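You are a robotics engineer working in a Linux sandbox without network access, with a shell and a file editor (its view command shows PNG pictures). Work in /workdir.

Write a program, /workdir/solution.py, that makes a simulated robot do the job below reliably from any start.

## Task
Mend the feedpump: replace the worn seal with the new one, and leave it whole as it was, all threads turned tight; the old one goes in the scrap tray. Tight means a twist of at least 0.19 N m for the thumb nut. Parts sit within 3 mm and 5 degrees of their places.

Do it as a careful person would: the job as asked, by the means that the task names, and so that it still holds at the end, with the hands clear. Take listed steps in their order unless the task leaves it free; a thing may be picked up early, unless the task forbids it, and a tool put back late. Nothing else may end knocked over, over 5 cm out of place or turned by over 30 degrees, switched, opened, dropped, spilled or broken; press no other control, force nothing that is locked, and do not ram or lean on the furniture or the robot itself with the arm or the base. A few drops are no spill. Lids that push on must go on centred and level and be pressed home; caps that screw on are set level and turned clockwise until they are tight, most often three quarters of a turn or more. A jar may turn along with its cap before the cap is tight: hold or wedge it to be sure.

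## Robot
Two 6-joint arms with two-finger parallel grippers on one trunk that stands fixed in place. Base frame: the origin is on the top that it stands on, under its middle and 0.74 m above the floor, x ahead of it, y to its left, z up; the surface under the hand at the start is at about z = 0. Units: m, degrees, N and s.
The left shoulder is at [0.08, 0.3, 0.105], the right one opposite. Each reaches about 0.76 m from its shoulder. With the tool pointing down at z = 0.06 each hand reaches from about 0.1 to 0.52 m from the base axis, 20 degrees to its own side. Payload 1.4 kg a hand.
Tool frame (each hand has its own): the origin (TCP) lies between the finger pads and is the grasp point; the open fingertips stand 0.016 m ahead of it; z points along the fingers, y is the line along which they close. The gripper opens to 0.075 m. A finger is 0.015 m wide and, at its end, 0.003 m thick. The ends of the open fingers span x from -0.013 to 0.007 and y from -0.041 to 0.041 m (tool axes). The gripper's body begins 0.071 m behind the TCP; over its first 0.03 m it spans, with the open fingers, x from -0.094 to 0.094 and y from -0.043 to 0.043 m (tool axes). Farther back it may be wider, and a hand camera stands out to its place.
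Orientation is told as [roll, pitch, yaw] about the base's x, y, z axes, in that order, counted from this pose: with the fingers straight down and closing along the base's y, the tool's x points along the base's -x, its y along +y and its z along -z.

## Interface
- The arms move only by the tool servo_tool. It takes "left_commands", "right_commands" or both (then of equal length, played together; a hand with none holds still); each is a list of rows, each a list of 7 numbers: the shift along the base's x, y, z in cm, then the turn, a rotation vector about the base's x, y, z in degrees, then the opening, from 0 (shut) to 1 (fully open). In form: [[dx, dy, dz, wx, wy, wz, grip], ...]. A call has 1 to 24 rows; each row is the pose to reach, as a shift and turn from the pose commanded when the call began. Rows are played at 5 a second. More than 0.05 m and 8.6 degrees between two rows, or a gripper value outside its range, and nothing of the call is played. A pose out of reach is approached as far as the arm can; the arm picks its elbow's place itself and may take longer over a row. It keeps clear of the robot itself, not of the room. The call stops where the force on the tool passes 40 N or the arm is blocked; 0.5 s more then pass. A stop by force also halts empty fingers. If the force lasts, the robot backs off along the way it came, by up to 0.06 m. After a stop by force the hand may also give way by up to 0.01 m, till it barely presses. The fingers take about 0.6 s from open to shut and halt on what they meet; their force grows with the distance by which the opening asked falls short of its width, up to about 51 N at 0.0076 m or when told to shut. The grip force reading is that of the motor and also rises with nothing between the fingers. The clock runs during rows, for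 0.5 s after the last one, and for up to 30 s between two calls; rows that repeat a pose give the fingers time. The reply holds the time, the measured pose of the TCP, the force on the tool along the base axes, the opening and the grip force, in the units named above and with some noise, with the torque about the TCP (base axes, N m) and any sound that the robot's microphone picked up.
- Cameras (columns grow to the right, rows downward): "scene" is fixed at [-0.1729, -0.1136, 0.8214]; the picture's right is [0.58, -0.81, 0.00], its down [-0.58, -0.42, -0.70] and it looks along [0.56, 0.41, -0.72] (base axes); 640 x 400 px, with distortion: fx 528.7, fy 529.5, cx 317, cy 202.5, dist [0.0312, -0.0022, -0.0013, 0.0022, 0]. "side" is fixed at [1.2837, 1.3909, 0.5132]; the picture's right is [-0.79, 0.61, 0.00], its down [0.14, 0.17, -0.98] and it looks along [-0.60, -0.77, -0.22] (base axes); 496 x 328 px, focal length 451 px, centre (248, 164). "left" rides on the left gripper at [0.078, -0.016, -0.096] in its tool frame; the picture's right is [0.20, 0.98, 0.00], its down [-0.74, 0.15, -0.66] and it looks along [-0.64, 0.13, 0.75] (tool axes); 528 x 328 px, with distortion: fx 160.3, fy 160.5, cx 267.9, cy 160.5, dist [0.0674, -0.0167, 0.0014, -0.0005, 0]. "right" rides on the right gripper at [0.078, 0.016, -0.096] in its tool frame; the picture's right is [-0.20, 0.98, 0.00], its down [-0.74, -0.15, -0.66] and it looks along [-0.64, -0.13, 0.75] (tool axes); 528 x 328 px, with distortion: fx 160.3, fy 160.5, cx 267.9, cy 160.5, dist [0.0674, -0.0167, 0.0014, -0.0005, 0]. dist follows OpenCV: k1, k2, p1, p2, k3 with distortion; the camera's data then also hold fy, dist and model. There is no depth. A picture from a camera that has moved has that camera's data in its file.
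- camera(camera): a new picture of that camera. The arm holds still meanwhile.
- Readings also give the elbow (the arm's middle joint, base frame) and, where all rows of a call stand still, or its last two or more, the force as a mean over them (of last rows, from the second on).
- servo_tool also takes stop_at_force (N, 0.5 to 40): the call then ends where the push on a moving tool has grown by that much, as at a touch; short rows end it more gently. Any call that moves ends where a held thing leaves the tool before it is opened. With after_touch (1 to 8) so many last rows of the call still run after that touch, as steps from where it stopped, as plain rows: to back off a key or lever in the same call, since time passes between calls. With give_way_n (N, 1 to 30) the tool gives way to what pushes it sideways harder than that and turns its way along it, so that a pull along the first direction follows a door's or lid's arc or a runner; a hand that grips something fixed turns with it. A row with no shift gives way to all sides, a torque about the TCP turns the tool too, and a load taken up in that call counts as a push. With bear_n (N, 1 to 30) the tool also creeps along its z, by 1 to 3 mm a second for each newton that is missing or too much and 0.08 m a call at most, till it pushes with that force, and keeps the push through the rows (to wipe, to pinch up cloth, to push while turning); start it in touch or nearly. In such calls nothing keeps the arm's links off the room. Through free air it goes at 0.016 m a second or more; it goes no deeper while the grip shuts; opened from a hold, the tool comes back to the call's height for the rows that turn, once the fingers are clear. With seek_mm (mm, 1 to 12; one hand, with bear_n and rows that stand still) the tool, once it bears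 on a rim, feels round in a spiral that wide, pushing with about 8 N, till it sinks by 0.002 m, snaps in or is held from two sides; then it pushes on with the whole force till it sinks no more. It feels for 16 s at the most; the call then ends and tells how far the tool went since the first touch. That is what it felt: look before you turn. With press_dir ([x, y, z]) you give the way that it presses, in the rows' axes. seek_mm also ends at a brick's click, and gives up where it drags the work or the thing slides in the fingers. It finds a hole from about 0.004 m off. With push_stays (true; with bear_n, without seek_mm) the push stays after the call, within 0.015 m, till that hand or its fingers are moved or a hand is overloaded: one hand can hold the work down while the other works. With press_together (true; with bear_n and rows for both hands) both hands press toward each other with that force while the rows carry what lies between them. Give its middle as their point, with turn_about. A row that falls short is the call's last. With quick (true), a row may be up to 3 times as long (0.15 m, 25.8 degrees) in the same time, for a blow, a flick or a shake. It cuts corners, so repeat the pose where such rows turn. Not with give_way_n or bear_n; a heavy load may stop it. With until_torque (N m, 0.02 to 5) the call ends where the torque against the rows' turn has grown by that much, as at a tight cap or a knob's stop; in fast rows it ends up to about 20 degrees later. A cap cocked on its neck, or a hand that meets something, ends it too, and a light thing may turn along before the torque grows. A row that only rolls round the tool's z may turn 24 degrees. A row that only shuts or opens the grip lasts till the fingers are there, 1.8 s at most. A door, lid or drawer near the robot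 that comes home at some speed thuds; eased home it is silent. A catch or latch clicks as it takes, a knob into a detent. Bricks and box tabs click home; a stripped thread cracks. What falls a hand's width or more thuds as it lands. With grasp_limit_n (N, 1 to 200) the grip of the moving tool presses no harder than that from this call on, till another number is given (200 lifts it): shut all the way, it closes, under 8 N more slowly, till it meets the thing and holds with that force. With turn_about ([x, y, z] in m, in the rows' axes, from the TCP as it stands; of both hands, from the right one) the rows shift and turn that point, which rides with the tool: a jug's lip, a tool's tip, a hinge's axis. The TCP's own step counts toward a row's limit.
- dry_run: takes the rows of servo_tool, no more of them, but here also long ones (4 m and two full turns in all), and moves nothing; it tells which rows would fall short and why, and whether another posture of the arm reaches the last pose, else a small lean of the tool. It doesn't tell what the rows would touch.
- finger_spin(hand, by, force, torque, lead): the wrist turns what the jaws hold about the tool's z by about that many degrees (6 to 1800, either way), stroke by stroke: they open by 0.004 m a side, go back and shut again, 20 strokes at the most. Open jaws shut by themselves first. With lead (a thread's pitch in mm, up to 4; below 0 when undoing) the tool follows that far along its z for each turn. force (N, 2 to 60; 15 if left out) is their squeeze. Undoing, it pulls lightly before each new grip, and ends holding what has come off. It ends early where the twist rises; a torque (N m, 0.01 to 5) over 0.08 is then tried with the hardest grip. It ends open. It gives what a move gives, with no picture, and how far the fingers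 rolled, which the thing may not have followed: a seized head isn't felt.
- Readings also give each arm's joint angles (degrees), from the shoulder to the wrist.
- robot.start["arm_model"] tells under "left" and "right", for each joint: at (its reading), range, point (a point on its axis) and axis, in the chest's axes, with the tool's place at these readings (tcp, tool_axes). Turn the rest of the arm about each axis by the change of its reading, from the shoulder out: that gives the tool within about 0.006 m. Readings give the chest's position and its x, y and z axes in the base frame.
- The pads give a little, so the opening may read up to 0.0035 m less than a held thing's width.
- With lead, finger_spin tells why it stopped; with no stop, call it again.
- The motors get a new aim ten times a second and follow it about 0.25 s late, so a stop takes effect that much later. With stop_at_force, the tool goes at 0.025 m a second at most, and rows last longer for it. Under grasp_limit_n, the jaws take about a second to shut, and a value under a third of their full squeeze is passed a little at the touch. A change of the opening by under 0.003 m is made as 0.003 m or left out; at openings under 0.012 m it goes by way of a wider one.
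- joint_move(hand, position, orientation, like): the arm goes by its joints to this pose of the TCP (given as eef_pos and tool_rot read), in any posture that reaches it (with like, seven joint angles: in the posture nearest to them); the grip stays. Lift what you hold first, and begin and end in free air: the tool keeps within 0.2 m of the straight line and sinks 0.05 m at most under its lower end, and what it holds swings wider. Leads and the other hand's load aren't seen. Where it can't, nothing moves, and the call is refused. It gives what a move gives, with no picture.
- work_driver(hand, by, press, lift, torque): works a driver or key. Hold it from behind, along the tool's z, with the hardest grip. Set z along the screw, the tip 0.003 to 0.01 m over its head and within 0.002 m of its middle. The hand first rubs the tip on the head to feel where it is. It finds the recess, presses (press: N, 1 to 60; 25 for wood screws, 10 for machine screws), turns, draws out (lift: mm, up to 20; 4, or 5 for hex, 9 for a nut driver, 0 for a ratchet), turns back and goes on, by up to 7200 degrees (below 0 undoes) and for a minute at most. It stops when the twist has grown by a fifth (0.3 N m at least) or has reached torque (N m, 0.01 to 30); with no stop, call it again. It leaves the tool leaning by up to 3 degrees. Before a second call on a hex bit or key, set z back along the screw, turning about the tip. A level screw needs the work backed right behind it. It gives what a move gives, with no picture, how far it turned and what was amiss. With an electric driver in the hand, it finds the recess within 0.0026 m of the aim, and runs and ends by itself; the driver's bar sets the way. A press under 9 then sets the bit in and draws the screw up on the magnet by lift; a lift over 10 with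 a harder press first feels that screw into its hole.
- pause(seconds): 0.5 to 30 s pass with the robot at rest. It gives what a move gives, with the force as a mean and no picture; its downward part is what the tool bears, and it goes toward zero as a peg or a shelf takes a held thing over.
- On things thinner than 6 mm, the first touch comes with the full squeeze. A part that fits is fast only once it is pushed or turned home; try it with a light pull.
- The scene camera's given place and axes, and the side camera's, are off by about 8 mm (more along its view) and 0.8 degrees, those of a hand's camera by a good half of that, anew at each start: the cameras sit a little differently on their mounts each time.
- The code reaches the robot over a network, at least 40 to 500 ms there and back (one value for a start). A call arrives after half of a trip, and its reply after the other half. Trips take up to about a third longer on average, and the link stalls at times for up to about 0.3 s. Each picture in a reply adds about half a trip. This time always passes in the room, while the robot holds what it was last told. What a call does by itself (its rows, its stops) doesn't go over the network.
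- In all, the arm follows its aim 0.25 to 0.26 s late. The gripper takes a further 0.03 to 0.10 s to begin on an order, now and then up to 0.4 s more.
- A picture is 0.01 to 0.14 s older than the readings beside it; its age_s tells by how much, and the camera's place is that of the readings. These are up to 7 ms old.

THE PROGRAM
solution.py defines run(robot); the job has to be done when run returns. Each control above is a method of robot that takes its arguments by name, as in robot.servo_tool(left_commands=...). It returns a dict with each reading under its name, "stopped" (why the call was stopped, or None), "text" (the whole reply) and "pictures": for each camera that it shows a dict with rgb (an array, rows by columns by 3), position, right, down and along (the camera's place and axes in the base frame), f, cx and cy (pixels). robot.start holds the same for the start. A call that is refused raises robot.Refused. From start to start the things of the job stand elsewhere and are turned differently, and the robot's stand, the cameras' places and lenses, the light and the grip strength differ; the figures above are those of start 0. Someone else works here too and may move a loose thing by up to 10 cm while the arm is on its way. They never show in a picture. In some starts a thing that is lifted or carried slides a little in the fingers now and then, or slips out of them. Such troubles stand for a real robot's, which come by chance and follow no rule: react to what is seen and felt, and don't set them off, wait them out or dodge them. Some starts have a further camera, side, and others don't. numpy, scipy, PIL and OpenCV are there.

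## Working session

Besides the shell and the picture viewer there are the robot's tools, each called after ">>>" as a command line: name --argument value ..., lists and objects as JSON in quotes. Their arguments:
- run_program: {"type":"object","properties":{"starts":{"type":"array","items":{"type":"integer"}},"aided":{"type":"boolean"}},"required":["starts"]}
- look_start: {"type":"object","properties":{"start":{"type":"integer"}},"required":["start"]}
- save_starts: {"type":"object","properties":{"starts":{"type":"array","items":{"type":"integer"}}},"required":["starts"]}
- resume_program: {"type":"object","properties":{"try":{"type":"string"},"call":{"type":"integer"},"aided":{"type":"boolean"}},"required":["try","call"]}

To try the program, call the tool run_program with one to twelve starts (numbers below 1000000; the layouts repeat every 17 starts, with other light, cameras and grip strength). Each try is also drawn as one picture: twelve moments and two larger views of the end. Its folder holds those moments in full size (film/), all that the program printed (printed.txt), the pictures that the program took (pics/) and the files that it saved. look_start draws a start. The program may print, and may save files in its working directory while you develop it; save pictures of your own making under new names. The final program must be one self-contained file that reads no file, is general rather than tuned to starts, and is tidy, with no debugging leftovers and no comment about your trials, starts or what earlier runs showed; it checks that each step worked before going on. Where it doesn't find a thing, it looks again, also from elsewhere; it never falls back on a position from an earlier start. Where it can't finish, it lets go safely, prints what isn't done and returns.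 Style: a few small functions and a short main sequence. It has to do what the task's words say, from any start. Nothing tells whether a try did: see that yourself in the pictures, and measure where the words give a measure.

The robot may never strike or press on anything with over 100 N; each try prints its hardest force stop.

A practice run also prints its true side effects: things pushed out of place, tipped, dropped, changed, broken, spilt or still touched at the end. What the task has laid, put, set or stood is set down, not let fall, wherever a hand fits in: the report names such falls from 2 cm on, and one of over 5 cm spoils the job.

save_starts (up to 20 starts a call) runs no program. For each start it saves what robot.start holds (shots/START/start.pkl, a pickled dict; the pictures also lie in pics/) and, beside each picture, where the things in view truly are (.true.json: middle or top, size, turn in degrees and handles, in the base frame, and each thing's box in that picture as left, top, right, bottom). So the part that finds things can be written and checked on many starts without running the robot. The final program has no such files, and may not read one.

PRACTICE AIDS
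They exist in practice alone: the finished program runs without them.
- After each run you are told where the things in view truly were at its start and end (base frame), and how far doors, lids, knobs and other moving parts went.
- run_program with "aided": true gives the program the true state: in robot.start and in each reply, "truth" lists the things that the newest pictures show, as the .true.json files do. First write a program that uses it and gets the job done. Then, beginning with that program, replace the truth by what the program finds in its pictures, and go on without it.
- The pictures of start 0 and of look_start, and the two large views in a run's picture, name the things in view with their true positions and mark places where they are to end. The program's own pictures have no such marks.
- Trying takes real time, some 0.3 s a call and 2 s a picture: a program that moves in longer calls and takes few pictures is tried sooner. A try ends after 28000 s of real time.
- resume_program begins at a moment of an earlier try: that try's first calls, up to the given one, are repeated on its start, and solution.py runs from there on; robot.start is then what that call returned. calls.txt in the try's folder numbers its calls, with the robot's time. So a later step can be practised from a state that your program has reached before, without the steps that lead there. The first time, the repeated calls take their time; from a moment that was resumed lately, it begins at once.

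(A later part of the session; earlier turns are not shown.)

```bash
cd /workdir && cat p4_arm.py
```

```text
# ---------------------------------------------------------------- the arm

JOINTS = [0, 1, 3, 4, 5, 6]
SHAKE, MOST_SAG = np.array([0.8, 1.3, -1.3, 1.0, 1.0, 0.9]), 2.0


class Setback(Exception):
    """Something is not as it should be, and the step has to begin again."""


class Chain:
    """The kinematics of one arm, in the base frame."""

    def __init__(self, start, hand):
        model, chest = start["arm_model"][hand], np.array(start["chest position"])
        self.at, self.range = np.array(model["at"])[JOINTS], np.array(model["range"])[JOINTS]
        self.points, self.axes = 1000 * (np.array(model["point"])[JOINTS] + chest), unit(np.array(model["axis"])[JOINTS])
        self.tool = pose(1000 * (model["tcp"] + chest))
        self.tool[:3, :3] = Rotation.from_matrix(np.array(model["tool_axes"]).T).as_matrix()
        self.shoulder = self.points[0] * (1, 1, 0)

    def forward(self, angles):
        """The tool's pose, and its shift and turn for a degree of each joint."""
        T, points, axes = np.eye(4), [], []
        for point, axis, angle in zip(self.points, self.axes, angles - self.at):
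            points.append(carry(T, point))
            axes.append(T[:3, :3] @ axis)
            joint = pose(point, axis * angle)
            joint[:3, 3] -= joint[:3, :3] @ point
            T = T @ joint
        T = T @ self.tool
        return T, np.c_[np.cross(np.radians(axes), T[:3, 3] - points), axes].T

    def solve(self, goal):
        """The joint angles for a tool pose; far beyond the joints' range if there are none."""
        angles = np.array([0, 20, 80, 80, 90, 0.0])
        for _ in range(30):
            T, J = self.forward(angles)
            miss = difference(goal, T)
            if np.abs(miss).max() < 0.002:
                return angles
            step = np.linalg.solve(J.T @ J + 1e-4 * np.eye(6), J.T @ miss)
            angles += step * min(1, 30 / np.abs(step).max())
        return np.full(6, 999.0)

    def margin(self, angles):
        """How many degrees the joints have left."""
        return min(np.min(angles - self.range[:, 0]), np.min(self.range[:, 1] - angles))


class Arm:
    """One arm. It takes true poses: `offsets` and `bias` correct its readings, `lead` makes up for its sag."""

    def __init__(self, robot, hand):
        self.robot, self.hand, self.chain = robot, hand, Chain(robot.start, hand)
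        self.offsets, self.bias, self.lead, self.empty_lead = np.zeros((4, 6))
        self.note(robot.start)
        self.sent, self.aim, self.opening = self.read, self.angles, FULL_OPENING
        self.mount = self.given_mount = inv(self.read) @ View(robot.start["pictures"][hand]).eye

    def note(self, reply):
        turn = Rotation.from_euler("xyz", reply[self.hand + "_tool_rot"], degrees=True).as_rotvec(degrees=True)
        self.read = pose(1000 * np.array(reply[self.hand + "_eef_pos"]), turn) @ DOWN
        self.angles = self.chain.solve(self.read)
        self.width, self.stopped = 1000 * reply[self.hand + "_width"], reply.get("stopped") or ""

    def pose_at(self, angles):
        return moved(self.chain.forward(angles + self.offsets)[0], self.bias)

    def angles_for(self, tool):
        return self.chain.solve(moved(tool, -self.bias)) - self.offsets

    @property
    def tool(self):
        return self.pose_at(self.angles)

    def margin(self, tool):
        return self.chain.margin(self.angles_for(tool))

    def above(self, point, height, swing=0):
        """The upright hand over a point, turned by swing from facing away from its shoulder."""
        x, y, _ = point - self.chain.shoulder
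        return pose((*point[:2], height), Z * (np.degrees(np.arctan2(y, x)) + swing)) @ DOWN

    def leaned(self, tool, margin=2):
        """The pose, leaned about the fingertips and away from the shoulder as far as the wrist needs."""
        tip = carry(tool, FINGERTIP * Z)
        axis = np.cross(unit((tip - self.chain.shoulder) * (1, 1, 0)), Z)
        leans = (pose(tip, axis * angle) @ pose(-tip) @ tool for angle in [*range(6), *range(6, 46, 3)])
        return next((T for T in leans if self.margin(T) > margin), tool)

    def play(self, way, openings=None, **options):
        """Runs through a list of joint angles, each with its opening."""
        if min(map(self.chain.margin, way)) < -3:
            raise Setback("a pose is out of reach")
        rows, last, longest = [], self.sent, np.array([45, 8.4]) * (3 if options.get("quick") else 1)
        for angles, opening in zip(way, openings or [self.opening] * len(way)):
            step = difference(self.chain.forward(angles + self.lead)[0], last)
            n = int(max(norm(step.reshape(2, 3), axis=1) / longest)) + 1
            rows += [(moved(last, step * k / n), opening) for k in range(1, n + 1)]
            last = rows[-1][0]
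        for first in range(0, len(rows), 24):
            part = rows[first:first + 24]
            commands = [np.r_[difference(T, self.sent) * (0.1, 0.1, 0.1, 1, 1, 1), opening / FULL_OPENING].tolist() for T, opening in part]
            self.note(self.robot.servo_tool(**{self.hand + "_commands": commands}, **options))
            (self.sent, self.opening), self.aim = part[-1], way[-1]
            if self.stopped:
                self.sent, self.aim, self.lead, self.empty_lead = self.read, self.angles, np.zeros(6), np.zeros(6)
                if "torque" not in self.stopped:
                    raise Setback(self.stopped)
                return

    def line(self, goal, pace):
        start = self.pose_at(self.aim)
        step = difference(goal, start)
        n = int(max(norm(step[:3]) / pace, norm(step[3:]) / 8.2)) + 1
        return [self.angles_for(moved(start, step * k / n)) for k in range(1, n + 1)]

    def move(self, goal, pace=25):
        self.play(self.line(goal, pace))

    def rise(self, by):
        self.move(self.leaned(raised(self.tool, by)), pace=10)

    def ease(self, goal, pace=12, rests=0):
        """Goes straight to the goal and, after so many rows of rest, works the joints' friction off with a small fading shake."""
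        way = self.line(goal, pace)
        self.play(way[:-1] + way[-1:] * rests + [way[-1] + SHAKE * (1 - k / 10) * (-1) ** k for k in range(11)])

    def settle(self, goal, within=1.0, pace=12):
        """Eases to a goal in free air till the hand is there, learning how the arm sags."""
        for _ in range(4):
            self.ease(goal, pace)
            lead = self.lead + self.aim - self.angles
            if np.abs(lead).max() > (MOST_SAG if self.opening else 2 * MOST_SAG):
                self.lead = self.empty_lead = np.zeros(6)
                raise Setback("something is in the hand's way")
            self.lead = lead
            if norm(difference(goal, self.tool)) < within:
                return

    def rub(self, goal, radius=8):
        """Circles round a goal that lies beyond what the hand touches, so that a hole finds its post."""
        ks = np.arange(24)
        radii = radius * np.minimum(1, np.minimum(0.3 + ks / 8, (24 - ks) / 4))
        self.play([self.angles_for(pose((r * np.cos(0.7 * k), r * np.sin(0.7 * k), 1)) @ goal) for k, r in zip(ks, radii)])
        self.ease(goal)

    def touch_down(self, goal, deepest=15):
        """Lowers the hand past the goal till something bears it. Gives how high above the goal that is."""
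        for depth in range(5, deepest + 1, 5):
            self.ease(raised(goal, -depth), pace=5, rests=2)
            height = (self.tool - goal)[2, 3]
            if height > 2 - depth:
                break
        return height

    def shut(self):
        self.empty_lead = self.lead
        self.play([self.aim] * 2, [0, 0])

    def open(self, opening):
        """Stops pushing, then opens the fingers."""
        self.lead = self.empty_lead if self.opening == 0 else self.lead
        self.play([self.angles] * 3, [self.opening, opening, opening])

    def look(self):
        view = View(self.robot.camera(camera=self.hand)["pictures"][self.hand])
        self.angles = self.chain.solve(view.eye @ inv(self.given_mount))
        return view

    def find_mount(self):
        """Finds where the hand camera truly sits, from the open fingers in its picture."""
        view = self.look()
        view.eye = self.given_mount
        fingers, share = find(view, finger_outline(self.width), [np.eye(4)], freedom(4, 0.3, view.eye[:3, 3]))[0]
        self.mount = inv(fingers) @ self.given_mount
        return share


class Survey:
    """Where the pump stands and how the arm's joints are off, from the sightings of the pump."""

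    def __init__(self, arm, guess):
        self.arm, self.guess, self.sightings, self.values = arm, guess, [], np.r_[arm.offsets, 0, 0, 0]

    def pump(self, values):
        return moved(self.guess, np.r_[values[6:8], 0, 0, 0, values[8]])

    def add(self, tool):
        """Takes the tool's pose in the pump's frame, as just seen. Gives the pump's pose."""
        arm = self.arm
        self.sightings.append((arm.angles, tool))

        def misses(values):
            pump = self.pump(values)
            return np.concatenate([difference(pump @ seen, arm.chain.forward(angles + values[:6])[0]) / (0.8, 0.8, 0.8, 0.2, 0.2, 0.2)
                                   for angles, seen in self.sightings] + [values / (1, 2.5, 2.5, 2.5, 2, 2, 20, 20, 5)])
        self.values = least_squares(misses, self.values, loss="soft_l1", max_nfev=8).x
        arm.offsets = self.values[:6]
        arm.bias = difference(self.pump(self.values) @ tool, arm.chain.forward(arm.angles + arm.offsets)[0])
        return self.pump(self.values)
```

```bash
cd /workdir && sed -n 1,330p p5_job.py
```

```text
# ---------------------------------------------------------------- seeing and moving about the bench

LYING = freedom((12, 12, 1), (0.3, 0.3, 10))
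LIFTS = (0, 10, 20, 35, 50, 70, 90, 110, 130, 155, 180)


def upright(T, height=0):
    return pose((*T[:2, 3], height), Z * np.degrees(np.arctan2(T[1, 0], T[0, 0])))


class Bench:
    """What stands where, and the arm that works among it."""

    def __init__(self, robot):
        self.robot, self.arm, self.held, self.grip = robot, None, None, None
        self.pump = Thing("pump", PUMP, range(0, 360, 30))
        self.tray = Thing("scrap tray", TRAY, range(0, 90, 30))
        self.nuts = [Part("thumb nut", NUT, 26, (x, 0, 117.4), STUD_TOP, leans=(0, 12, 24), thread=6.4) for x in STUDS]
        self.bar = Part("clamp bar", BAR, 26, Z * 102.1, STUD_TOP, 4, (15, 25), range(-90, 90, 30))
        self.head = Part("pump head", HEAD, 40, Z * 62.2, STUD_TOP, 27, (20, 30), range(0, 360, 30))
        self.collar = Part("seal collar", COLLAR, 22, Z * 80, PLUNGER_TOP)
        self.worn_seal = Part("worn seal", WORN_SEAL, 21, Z * 70, PLUNGER_TOP)
        self.new_seal = Part("new seal", NEW_SEAL, 21, Z * 70, PLUNGER_TOP, berth=55)
        self.things, self.obstacles = [self.pump, self.tray, self.new_seal], []
        self.set_fitted([self.worn_seal, self.collar, self.head, self.bar, *self.nuts])

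    def set_fitted(self, parts):
        self.fitted = parts
        self.pump.solids = PUMP + POSTS + [solid for part in parts for solid in part.seated]

    def hand(self, tool, opening):
        """The gripper and what it holds, as (solids, pose), with the tool at this pose."""
        return [(gripper(round(opening)), tool)] + ([(self.held.solids, tool @ inv(self.grip))] if self.held else [])

    @property
    def pace(self):
        return 10 if self.held else 30

    def held_at(self):
        return self.arm.tool @ inv(self.grip)

    def others(self, but=None):
        return [(thing.solids, thing.at) for thing in self.things + self.obstacles if thing.at is not None and thing is not but]

    def room(self, hand, but=None):
        return min(gap_between(*mine, *other) for mine in hand for other in self.others(but))

    def floor(self, T):
        """The pump's plate or the tray's floor, if one of them is under this pose."""
        return next((base.solids[0] for base in (self.pump, self.tray)
                     if base.at is not None and base.solids[0].gap(carry(inv(base.at), [(*T[:2, 3], 2)])) < 0), None)

    def laid(self, thing, T):
        """Pose T, set upright on what is under it."""
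        floor = isinstance(thing, Part) and self.floor(T)
        return upright(T, floor.corners[:, 2].max() if floor else 0)

    def finger_room(self, part, at, grip, opening):
        """The room round the hand in a grip on a part at this pose; the floor under the part does not count."""
        floor = self.floor(at)
        return min(gap_between(gripper(width), raised(at @ grip, up), [solid for solid in solids if solid is not floor], T)
                   for solids, T in self.others(part) for width, up in [(opening, 0), (opening, 12), (min(opening, part.width), 0)])

    def vacant(self, thing, T):
        """Tells whether a thing could lie at this pose without being inside another."""
        corners = thing.solids[0].corners
        core = carry(T, np.vstack([share * corners + (1 - share) * corners.mean(axis=0) for share in (0, 0.3, 0.6)]))
        return all(solid.gap(carry(inv(other.at), core)) > 0
                   for other in self.things if other is not thing and other.at is not None for solid in other.solids)

    def guesses(self, view, thing, near):
        """Rough poses of a thing that is somewhere near a place, in groups: the poses, how uncertain they are, how usual."""
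        if thing.painted:
            spots, to_middle = view.patches(thing.painted, near)[:8], pose(-thing.painted.corners.mean(axis=0))
        else:
            spots, to_middle = [pose((x, y, 0)) @ upright(near) for x, y in product(range(-120, 121, 20), repeat=2)], np.eye(4)
            spots = [T for T in spots if self.possible(view, thing, self.laid(thing, T))]
        for tip in thing.tips:
            rest = thing.tipped(tip)
            starts = [self.laid(thing, T @ pose(turn=Z * turn) @ to_middle) @ rest
                      for T in spots for turn in (range(0, 360, 45) if tip == 90 else thing.turns)]
            yield starts, freedom(abs(rest[:3, :3].T) @ (12, 12, 1), abs(rest[:3, :3].T) @ (0.3, 0.3, 15)), 0.95 if tip else 1
        if isinstance(thing, Part):
            seat = self.pump.at @ thing.seat
            yield [seat], freedom(1.5), 1
            askew = [raised(seat, thing.post - thing.seat[2, 3] - depth) for depth in (0, 8, 16)]
            yield askew, freedom((3, 3, 4), (15, 15, 5), thing.middle), 0.85
            if not thing.round:
                yield starts, freedom((12, 12, 4), 10, thing.middle), 0.85

    def possible(self, view, thing, T):
        """Tells whether a picture would show enough of a thing at this pose, and whether there is room for it."""
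        shown = len(view.edges(thing.solids, T)) / len(thing.solids[0].lines)
        return shown > (0.2 if thing.painted else 0.4) and self.vacant(thing, T)

    def evidence(self, view, thing, T, share):
        return share * view.tint(thing.solids, T) if self.possible(view, thing, T) else 0

    def sightings(self, view, thing, near):
        """The poses at which a picture may show a thing: each with how clearly it does so, and how usual that pose is."""
        found = [(T, self.evidence(view, thing, T, share), usual) for starts, ways, usual in self.guesses(view, thing, near)
                 for T, share in find(view, thing.solids, starts, ways, most=4)]
        return [one for one in found if one[1] > thing.least_fit]

    def frame(self, view):
        view.eye = self.arm.tool @ self.arm.mount
        view.screens = self.hand(self.arm.tool, self.arm.width) + self.others()
        return view

    def look(self):
        return self.frame(self.arm.look())

    def fit_pump(self, view, T):
        """The likeliest fit of the pump close to pose T, out of several, since its nested edges also fit a little way off."""
        def merit(found):
            off = difference(inv(found[0]) @ tool, inv(T) @ tool) / np.repeat([1.5, 0.35], 3)
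            return found[1] - min(0.06, 0.005 * off @ off)

        solids, tool = self.pump.solids, self.arm.tool
        ways = freedom(1.5, 0.4, (inv(T) @ tool)[:3, 3])
        fits = [fit(view, solids, T @ pose(shift), ways) for shift in (0 * X, *(3 * np.eye(3)), *(-3 * np.eye(3)))]
        return max(fits + [follow(view, solids, T, ways)], key=merit)

    def see_pump(self):
        """Corrects the arm by the pump in a new picture."""
        arm, pump = self.arm, self.pump
        arm.bias = np.zeros(6)
        view = self.look()
        seen, share = self.fit_pump(view, pump.at)
        shifted, better = find(view, pump.solids, [pump.at], freedom((8, 8, 1), (0.3, 0.3, 3)))[0]
        if share < 0.38 or better > share + 0.08 and apart(shifted, seen) > 3:
            arm.rise(30)
            self.measure_pump()
            raise Setback("the pump was not where it had been")
        arm.bias = difference(pump.at @ inv(seen) @ arm.tool, arm.tool)
        return self.frame(view)

    def spot_pump(self):
        """Finds the pump roughly, with any camera."""
        pictures = self.robot.start["pictures"]
        for _ in range(3):
            views = [View(picture) for picture in pictures.values()]
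            found = [(share * min(1, len(view.edges(self.pump.solids, T)) / 500), T)
                     for view in views for T, share in self.sightings(view, self.pump, np.eye(4))]
            if found:
                self.pump.at = upright(max(found, key=lambda one: one[0])[1])
                return views
            pictures = {name: self.robot.camera(camera=name)["pictures"][name] for name in pictures}
        raise Setback("the pump is nowhere to be seen")

    def measure_pump(self):
        """Looks at the pump from several sides, which also tells how the arm is off."""
        arm, pump, views, survey = self.arm, self.pump, [], None
        for back, height, swing in [(50, 185, 0), (20, 170, 60), (0, 160, 0), (20, 165, -60), (0, 158, -100), (0, 158, 100)]:
            middle = pump.at[:3, 3]
            self.travel(arm.leaned(arm.above(middle + back * unit(arm.chain.shoulder - middle), height, swing)), 12 if views else 25)
            view, starts = self.look(), [pump.at]
            if not views:
                starts += [upright(T) for T, _ in self.sightings(view, pump, pump.at)[:1]]
                starts += [T @ pose(turn=180 * Z) for T in starts]
            rough = [find(view, pump.solids, [T], freedom(8, 3, (inv(T) @ view.eye)[:3, 3]))[0] for T in starts]
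            fits = [self.fit_pump(view, T) for T in (max(rough, key=lambda one: one[1])[0], pump.at)]
            seen, share = max(fits, key=lambda one: one[1])
            if share > GOOD_FIT and len(view.edges(pump.solids, seen)) > 200:
                survey = survey or Survey(arm, upright(seen))
                pump.at = survey.add(inv(seen) @ arm.tool)
                views.append(self.frame(view))
        if len(views) < 4:
            raise Setback("the hand camera does not see the pump well")
        return views

    def lookouts(self, near):
        """New pictures of the bench: round a place, then from all round the pump."""
        arm, place = self.arm, near[:3, 3]
        ring = [carry(self.pump.at, (x, y, 0)) for x, y in [(0, -120), (-130, -40), (130, -40), (-120, 70), (110, 70), (0, 0)]]
        for point, swing in product([place, place + 55 * unit(place - arm.chain.shoulder)] + ring, (0, 90, -90)):
            tools = (arm.leaned(arm.above(point, height, swing)) for height in (80, 120, 160))
            tool = next((T for T in tools if arm.margin(T) > 1 and self.room(self.hand(T, arm.width)) > 12), None)
            if tool is not None and self.route(tool, 12):
                self.travel(tool)
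                yield self.look()

    def hunt(self, thing, near, views=()):
        """Looks for a thing till several pictures agree on its place."""
        def support(T):
            shares = [max((share for U, share in found if apart(T, U) < 15), default=0) for found in pictures]
            return sum(sorted(shares)[-3:]) / (1 + (apart(T, near) / 400) ** 2)

        thing.at, thing.last_at, pictures = None, near, []
        for view in chain(views, self.lookouts(near)):
            pictures.append(self.sightings(view, thing, near))
            T, _ = max(chain(*pictures), key=lambda one: support(one[0]) + one[1] / 10, default=(near, 0))
            if len(pictures) > 2 and support(T) > 0.95:
                thing.at = self.laid(thing, T if T[:2, 0] @ near[:2, 0] > 0 else T @ pose(turn=180 * Z))
                return
        raise Setback(f"the {thing.name} is nowhere to be seen")

    def check(self, thing, view, mm):
        """Corrects the place of a thing on the bench, if the picture shows it there."""
        ways = freedom((mm, mm, 0)) if len(thing.turns) == 1 else freedom((mm, mm, mm / 3), 2 * Z)
        starts = [pose((x, y, 0)) @ thing.at for x, y in product((0, -mm, mm), repeat=2)]
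        T, share = find(view, thing.solids, starts, ways)[0]
        there = share * view.tint(thing.solids, T) > thing.least_fit and apart(T, thing.at) < 3 * mm
        if there:
            thing.at = T
        return there

    def look_at(self, thing, mm):
        """Tells whether a thing is still about where it was, and if not, finds it."""
        view, was = self.look(), thing.at
        if not self.check(thing, view, mm):
            self.hunt(thing, was, [view])
            return False
        return apart(thing.at, was) < 12

    def clearance(self, angles):
        """The room round the hand at these joint angles, also over the bench."""
        hand = self.hand(self.arm.pose_at(angles), max(self.arm.width, self.arm.opening))
        return min(self.room(hand), *(carry(T, solid.corners)[:, 2].min() for solids, T in hand for solid in solids))

    def route(self, goal, room):
        """The lowest way to a goal that leaves this room: how far it rises at both ends, and the joint angles between."""
        arm = self.arm
        ends = arm.pose_at(arm.aim), goal

        @cache
        def stop(end, lift):
            angles = arm.angles_for(arm.leaned(raised(ends[end], lift)))
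            return angles if arm.chain.margin(angles) > -1 and self.clearance(angles) > room else None

        for up, over in sorted(product(LIFTS, repeat=2), key=sum):
            first, last = stop(0, up), stop(1, over)
            if first is not None and last is not None:
                span = difference(arm.pose_at(last), arm.pose_at(first))
                checks = np.linspace(first, last, int(max(norm(span[:3]) / 7, abs(last - first).max() / 2)) + 2)
                if all(self.clearance(angles) > room for k in (2, 0, 1, 3) for angles in checks[k::4]):
                    return up, over, list(np.linspace(first, last, int(max(norm(span[:3]) / self.pace, abs(last - first).max() / 7.5)) + 2))
        return None

    def travel(self, goal, room=12):
        """Goes up, across and down to the goal."""
        arm, route = self.arm, self.route(goal, room) or self.route(goal, 4)
        if not route:
            raise Setback("the hand finds no clear way")
        up, over, way = route
        if up:
            arm.move(arm.pose_at(way[0]), self.pace)
        arm.play(way[1:])
        if over:
            arm.move(goal, self.pace)

    def comfort(self, part, at, grip, opening, lift):
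        """How well a grip on a part at this pose suits: room round the hand, joint travel left and a free view. At most 0."""
        arm, tool = self.arm, at @ grip
        angles = arm.angles_for(tool)
        reach = min(arm.chain.margin(angles), arm.margin(raised(tool, lift)) + 4)
        if reach < 1:
            return -99
        room = min(self.finger_room(part, at, grip, opening), carry(tool, GRIPPER_BODY.corners)[:, 2].min() - 10)
        eye = carry(inv(self.pump.at) @ tool, arm.mount[:3, 3])
        top = carry(inv(self.pump.at) @ at, [(0, 0, part.height)])
        hidden = any(solid.hides(top, eye)[0] for solid in PUMP)
        return min(room - 6, 0) + min(room - 15, 0) / 15 + min(reach - 10, 0) / 3 - 3 * hidden - abs(angles - arm.aim)[5] / 400

    def best_turn(self, part, at, grip, lift):
        """The pose at which to put a part down, turned as suits the hand if the part is round; and how well that suits."""
        options = [at @ pose(turn=Z * turn) for turn in (range(0, 360, 15) if part.round else [0])]
        return max(((T, self.comfort(part, T, grip, part.width + 12, lift)) for T in options), key=lambda one: one[1])

    def best_grip(self, part, at, rise, lift):
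        """The grip for a part at this pose that also serves at its seat, and the shift sideways that leaves most room."""
        options = []
        for lean in part.leans:
            for turn in range(0, 360, 15 if part.round else 180):
                grip = part.grip(lean, turn, rise)
                if turn == 0 or not part.round:
                    later = self.best_turn(part, self.pump.at @ part.seat, grip, part.post - part.seat[2, 3])[1]
                options += [(self.comfort(part, at, T, part.width + 12, lift) + later / 3 - lean / 20 - abs(side) / 3, T)
                            for side in (0, -3.5, 3.5) for T in [grip @ pose(Y * side)]]
            score, grip = max(options, key=lambda one: one[0])
            if score > -0.7 - lean / 20:
                break
        if score < -20:
            raise Setback(f"the {part.name} is out of reach")
        return grip

    def free_spot(self, part):
        """The nearest clear place on the bench, beside or before the pump, where the held part can be put down."""
        spots = sorted(product(range(-240, 241, 20), range(-200, 21, 20), [0]), key=norm)
        for turn, spot in product((0, -30, 30, -60, 60), spots):
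            at = self.pump.at @ pose(spot, Z * turn)
            if all(gap_between(part.solids, at, thing.solids, thing.at) > thing.berth for thing in self.things + self.obstacles):
                at, comfort = self.best_turn(part, at, self.grip, 40)
                if comfort > -1:
                    return at
        raise Setback(f"there is no room for the {part.name}")


# ---------------------------------------------------------------- the job

TURNING_HEIGHT, SWEEP = 132, 105
SNUG, TIGHT = 0.2, (0.35, 0.28)
FEELING = [(0, 0), (0, 0), (1.5, 0), (-1.5, 0), (0, 1.5), (0, -1.5)]


class Job(Bench):
    def begin(self):
        """Picks the arm, and finds the pump, the tray and the new seal."""
        if self.arm is None:
            self.spot_pump()
            arms = sorted((Arm(self.robot, hand) for hand in ("left", "right")), key=lambda arm: norm(arm.chain.shoulder - self.pump.at[:3, 3]))
            self.obstacles += [Thing("foot", ROBOT_FOOT, at=pose(arm.chain.shoulder)) for arm in arms]
            self.obstacles += [Thing("mast", MAST, at=np.eye(4)), Thing("other hand", gripper(FULL_OPENING), at=arms[1].tool)]
            self.arm = arms[0]
        self.arm.rise(185 - self.arm.tool[2, 3])
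        if self.arm.find_mount() < GOOD_FIT:
            raise Setback("the hand camera does not see its fingers well")
        views = self.measure_pump()
        for thing in (self.tray, self.new_seal):
            self.hunt(thing, self.pump.at, views)

    def approach(self, tool, opening):
        self.arm.opening = opening
        self.travel(tool)
        self.arm.settle(tool, 2)

    def hold(self, part, at):
        """Shuts the fingers on a part at this pose."""
```

```bash
cd /workdir && sed -n 330,660p p5_job.py
```

```text
        """Shuts the fingers on a part at this pose."""
        arm = self.arm
        arm.shut()
        if abs(arm.width + 1 - part.width) > 3:
            arm.open(part.width + 12)
            raise Setback(f"the fingers missed the {part.name}")
        self.held, self.grip = part, inv(at) @ arm.tool
        self.grip = self.grip @ pose(Y * carry(inv(self.grip), 0 * X)[1])
        self.things = [thing for thing in self.things if thing is not part]
        self.set_fitted([other for other in self.fitted if other is not part])

    def lift(self, by):
        """Lifts the held part straight up and makes up for its weight."""
        arm = self.arm
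        goal = arm.leaned(raised(arm.tool, by))
        arm.move(goal, pace=8)
        if (goal - arm.tool)[2, 3] > 5:
            arm.settle(goal, 3)
        self.still_held()

    def slipped(self):
        return self.held and self.arm.width < self.held.width - 5

    def still_held(self):
        if self.slipped():
            raise Setback(f"the {self.held.name} slipped from the fingers")

    def bring(self, at):
        """Carries the held part to above a place, and looks whether it has slid down in the fingers on the way."""
        arm, part = self.arm, self.held
        slides = np.arange(0, part.height - 10, 6)
        self.travel(arm.leaned(raised(at @ self.grip, 10 + max(slides, default=0))))
        self.still_held()
        if len(slides) > 1:
            view, ways = self.look(), freedom((2, 1, 3), (1, 3, 1))
            view.screens = view.screens[:1]
            fits = [follow(view, part.solids, raised(self.held_at(), -slide), ways) for slide in slides]
            seen, share = max(fits, key=lambda one: one[1])
            if share > max(GOOD_FIT, fits[0][1] + 0.1) or share > GOOD_FIT and norm((seen - self.held_at())[:3, 3]) > 4:
                self.grip = inv(seen) @ arm.tool

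    def let_go(self):
        arm, part = self.arm, self.held
        arm.open(part.width + 12)
        self.held = None
        arm.rise(part.height + 12)

    def leave_fitted(self):
        self.set_fitted(self.fitted + [self.held])
        self.let_go()

    def grasp(self, part):
        """Takes hold of a part that rests on the pump."""
        arm, fitted = self.arm, self.fitted
        self.set_fitted([other for other in fitted if other is not part])
        grip = self.best_grip(part, self.pump.at @ part.seat, 3.5, part.post + 12 - part.seat[2, 3])
        self.set_fitted(fitted)
        self.approach(arm.leaned(raised(self.pump.at @ part.seat @ grip, part.height + 10)), part.width + 12)
        self.see_pump()
        arm.settle(self.pump.at @ part.seat @ grip, 1.5, pace=8)
        self.hold(part, self.pump.at @ part.seat)

    def drag_clear(self, part):
        """Hooks the shut fingertips into a ring that lies too close to something, and slides it into the open."""
        def gain(shift):
            gaps = np.array([self.room([(part.solids, pose(k * shift) @ part.at)], part) for k in (0, 0.1, 0.25, 0.5, 0.75, 1)])
            return min(gaps[-1], 30) + 10 * (gaps.min() - gaps[0]) + gaps[1] - norm(shift) / 30

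        arm = self.arm
        shift = max((spot[:3] for length in (30, 60) for spot in circle(length, 0 * Z, 24)), key=gain)
        hooks = [part.grip(20, turn, part.height - 3) @ pose(-2.5 * X) for turn in range(0, 360, 15)]
        hook = max(hooks, key=lambda grip: sum(self.comfort(part, pose(k * shift) @ part.at, grip, 0, 20) for k in (0, 1)))
        self.approach(arm.leaned(raised(part.at @ hook, 15)), 0)
        if self.look_at(part, 4):
            arm.touch_down(part.at @ hook, 5)
            arm.move(pose(shift) @ arm.pose_at(arm.aim), pace=4)
            part.at = self.laid(part, pose(shift) @ part.at)
            arm.rise(20)

    def pick_up(self, part):
        """Takes a part off the bench, with the fingertips down on the bench so that its height in them is known."""
        arm, hover, opening = self.arm, part.height + 15, part.width + 12
        for _ in range(6):
            grip = self.best_grip(part, part.at, 0, hover)
            if part.round and self.finger_room(part, part.at, grip, opening) < 3:
                self.drag_clear(part)
                continue
            self.approach(arm.leaned(raised(part.at @ grip, hover)), opening)
            if self.look_at(part, 8) and self.finger_room(part, part.at, grip, opening) > 2:
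                break
        else:
            raise Setback(f"the fingers find no way to the {part.name}")
        floor = arm.touch_down(part.at @ grip)
        part.at = raised(part.at, floor)
        seen = self.check(part, self.look(), 3)
        at, part.at = part.at, self.laid(part, part.at)
        if not seen or abs(floor) > 10:
            raise Setback(f"the fingers did not get down beside the {part.name}")
        arm.ease(raised(at @ grip, -1))
        self.hold(part, at)
        self.lift(20)

    def set_down(self, part, at):
        arm = self.arm
        self.bring(raised(at, 5))
        arm.settle(raised(at @ self.grip, 10), 3)
        self.still_held()
        if abs(arm.touch_down(at @ self.grip)) > 12:
            self.obstacles.append(Thing("uneven spot", part.solids, at=at))
            raise Setback(f"the {part.name} would not stand there")
        self.still_held()
        part.at = upright(self.held_at(), at[2, 3])
        self.things.append(part)
        self.let_go()

    def align(self, part, over):
        """Brings the held part to a pose on the pump, by pictures that show both."""
        arm, grip = self.arm, self.grip
        ways = freedom((2, 2, 0.1), (1, 1, 0)) if part.round else freedom((2, 2, 1), 1.5)
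        for _ in range(4):
            arm.settle(arm.leaned(self.pump.at @ over @ self.grip), 1.2)
            self.still_held()
            view = self.see_pump()
            at, share = follow(view, part.solids, arm.tool @ inv(grip), ways)
            if share > GOOD_FIT:
                self.grip = inv(at) @ arm.tool
            if apart(self.held_at(), self.pump.at @ over) < 1.2:
                break

    def put_on(self, part):
        """Sets the held part over its post and lowers it till it rests."""
        arm = self.arm
        seat = inv(self.pump.at) @ self.best_turn(part, self.pump.at @ part.seat, self.grip, part.post - part.seat[2, 3])[0]
        over = raised(seat, part.post + 3 - seat[2, 3])
        self.bring(self.pump.at @ over)
        for x, y in FEELING:
            self.align(part, pose((x, y, 0)) @ over)
            down = arm.leaned(self.pump.at @ pose((x, y, -10)) @ over @ self.grip)
            arm.ease(down, pace=5)
            if self.held_at()[2, 3] > part.post - 3.5:
                arm.rub(down)
            self.still_held()
            above = self.held_at()[2, 3] - part.post
            if above < -3.5:
                break
            self.grip = raised(self.grip, np.clip(above, -1, 6))
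        else:
            raise Setback(f"the {part.name} did not go on")
        height = arm.touch_down(self.pump.at @ seat @ self.grip, 10)
        self.still_held()
        if abs(height) > 2.5:
            raise Setback(f"the {part.name} did not come to rest at its seat")
        self.leave_fitted()

    def round_nut(self, nut, swings, height=TURNING_HEIGHT):
        """The joint angles that turn the hand about a nut through these swings, following its thread."""
        arm, centre = self.arm, (self.pump.at @ nut.seat)[:3, 3]
        return [arm.angles_for(arm.leaned(arm.above(centre, height + swing / 200, swing), 0.5)) for swing in swings]

    def surround(self, nut, swing):
        """Puts the open fingers round a nut."""
        arm = self.arm
        self.approach(arm.leaned(raised(arm.pose_at(self.round_nut(nut, [swing])[0]), 24)), 38)
        self.see_pump()
        arm.settle(arm.pose_at(self.round_nut(nut, [swing])[0]), 1.5)

    def unscrew(self, nut):
        """Turns a nut stroke by stroke till a light pull lifts it, and ends holding it."""
        arm = self.arm
        for strokes in (12, 4, 4, 4):
            self.surround(nut, -SWEEP)
            way = self.round_nut(nut, np.linspace(-SWEEP, SWEEP, 10))
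            for _ in range(strokes):
                arm.play(way[:1] + way + way[-1:] + way[::-1], [38] + [20] * 11 + [38] * 10, quick=True)
            self.grasp(nut)
            arm.ease(arm.leaned(raised(arm.pose_at(arm.aim), 11)), pace=6)
            self.still_held()
            if self.held_at()[2, 3] > nut.seat[2, 3] + 5:
                return
            self.leave_fitted()
        raise Setback("a thumb nut does not come off")

    def twist_home(self, nut):
        """Turns a nut slowly with the hardest grip. Tells whether the twist rose to a tight one."""
        arm = self.arm
        way = self.round_nut(nut, np.arange(40, -41, -5))
        for torque in TIGHT:
            arm.play(way[:1] * 2, quick=True)
            arm.shut()
            gripped = arm.width > nut.width - 4
            arm.play(way, until_torque=torque)
            tight = gripped and "torque" in arm.stopped
            arm.open(38)
            if tight:
                return True
        return False

    def screw_down(self, nut):
        arm = self.arm
        self.surround(nut, SWEEP)
        way = self.round_nut(nut, np.linspace(SWEEP, -SWEEP, 10))
        for _ in range(24):
            arm.play(way[:1] + way, [38] + [20] * 10, quick=True, until_torque=SNUG)
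            if arm.stopped:
                arm.open(38)
                if self.twist_home(nut):
                    return self.check_nut(nut)
            back = [angles for angles in way[::-1] if (angles - arm.aim)[5] * (way[0] - way[-1])[5] >= 0]
            arm.play([arm.aim] + (back or way[:1]), [arm.opening] + [38] * max(len(back), 1), quick=True)
        raise Setback("a thumb nut does not bite")

    def check_nut(self, nut):
        """Makes sure by a picture that a nut is right down on the bar."""
        arm = self.arm
        arm.rise(24)
        view = self.see_pump()
        view.screens = self.hand(arm.tool, arm.width)
        home = self.pump.at @ nut.home
        at, share = find(view, nut.solids[:1], [raised(home, 3)], freedom((0.3, 0.3, 3)))[0]
        if share > GOOD_FIT and (at - home)[2, 3] > 3:
            raise Setback("a thumb nut jams above the bar")

    def take(self, part):
        if part in self.things:
            self.pick_up(part)
        elif part in self.fitted:
            (self.unscrew if part in self.nuts else self.grasp)(part)
            self.lift(part.post + 12 - self.held_at()[2, 3])

    def put_aside(self, part):
        if part not in self.things:
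            self.take(part)
            self.set_down(part, self.free_spot(part))

    def scrap(self, part):
        arm, tray = self.arm, self.tray
        if part in self.things and self.floor(part.at) is tray.solids[0]:
            return
        self.take(part)
        for _ in range(3):
            self.travel(arm.leaned(raised(self.best_turn(part, self.laid(part, tray.at), self.grip, 60)[0] @ self.grip, 70)))
            if self.look_at(tray, 8):
                return self.set_down(part, self.best_turn(part, self.laid(part, tray.at), self.grip, 60)[0])
        raise Setback("the scrap tray does not stay put")

    def fit(self, part):
        if part not in self.fitted:
            self.take(part)
            self.put_on(part)

    def tighten(self, nut):
        self.surround(nut, 40)
        if not self.twist_home(nut):
            return self.screw_down(nut)
        self.check_nut(nut)

    def withdraw(self):
        arm = self.arm
        middle = self.pump.at[:3, 3]
        self.travel(arm.leaned(arm.above(middle + 70 * unit(arm.chain.shoulder - middle), 190)))

    def recover(self):
        """Gets the hand clear after a setback. It puts down what it holds, and looks for what is missing."""
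        arm, part = self.arm, self.held
        if arm is None:
            return
        on_post = part and apart(self.held_at(), self.pump.at @ part.seat) < 8
        if self.slipped():
            self.held, part.at, part.last_at = None, None, self.held_at()
            self.things.append(part)
            arm.open(part.width + 12)
            if on_post:
                self.grasp(part)
        elif on_post and abs((self.held_at() - part.seat)[2, 3]) < 2.5:
            self.leave_fitted()
        if self.held:
            self.lift(part.height + (max(part.post - self.held_at()[2, 3], 0) + 5 if on_post else 10))
            self.put_aside(part)
        else:
            arm.open(min(1.3 * arm.width, FULL_OPENING))
            arm.rise(25)
        for thing in self.things:
            if thing.at is None and thing.last_at is not None:
                self.hunt(thing, thing.last_at)

    def give_up(self):
        """Puts down what the hand holds, and takes the hand away."""
        self.things = [thing for thing in self.things if thing.at is not None]
        self.recover()
        if self.arm:
            self.withdraw()

    def steps(self):
        first, second = self.nuts
        return ([("find the things", self.begin)]
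                + [(f"take off the {part.name}", partial(self.put_aside, part)) for part in (first, second, self.bar, self.head, self.collar)]
                + [("scrap the worn seal", partial(self.scrap, self.worn_seal))]
                + [(f"fit the {part.name}", partial(self.fit, part)) for part in (self.new_seal, self.collar, self.head, self.bar)]
                + [step for nut in (second, first) for step in [("fit a thumb nut", partial(self.fit, nut)), ("screw it down", partial(self.screw_down, nut))]]
                + [("tighten the other nut again", partial(self.tighten, second)), ("take the hand away", self.withdraw)])


def attempt(job, name, step):
    """Tries a step till it works, a few times at most."""
    for tries in range(5):
        try:
            if tries:
                job.recover()
            step()
            return True
        except (Setback, job.robot.Refused) as why:
            print(f"{name}: {why}")
    return False


def run(robot):
    job = Job(robot)
    steps = job.steps()
    for k, (name, step) in enumerate(steps):
        if not attempt(job, name, step):
            attempt(job, "let go", job.give_up)
            print("Not done:", ", ".join(name for name, _ in steps[k:]))
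            return
    print("The pump has its new seal and is whole again.")
```

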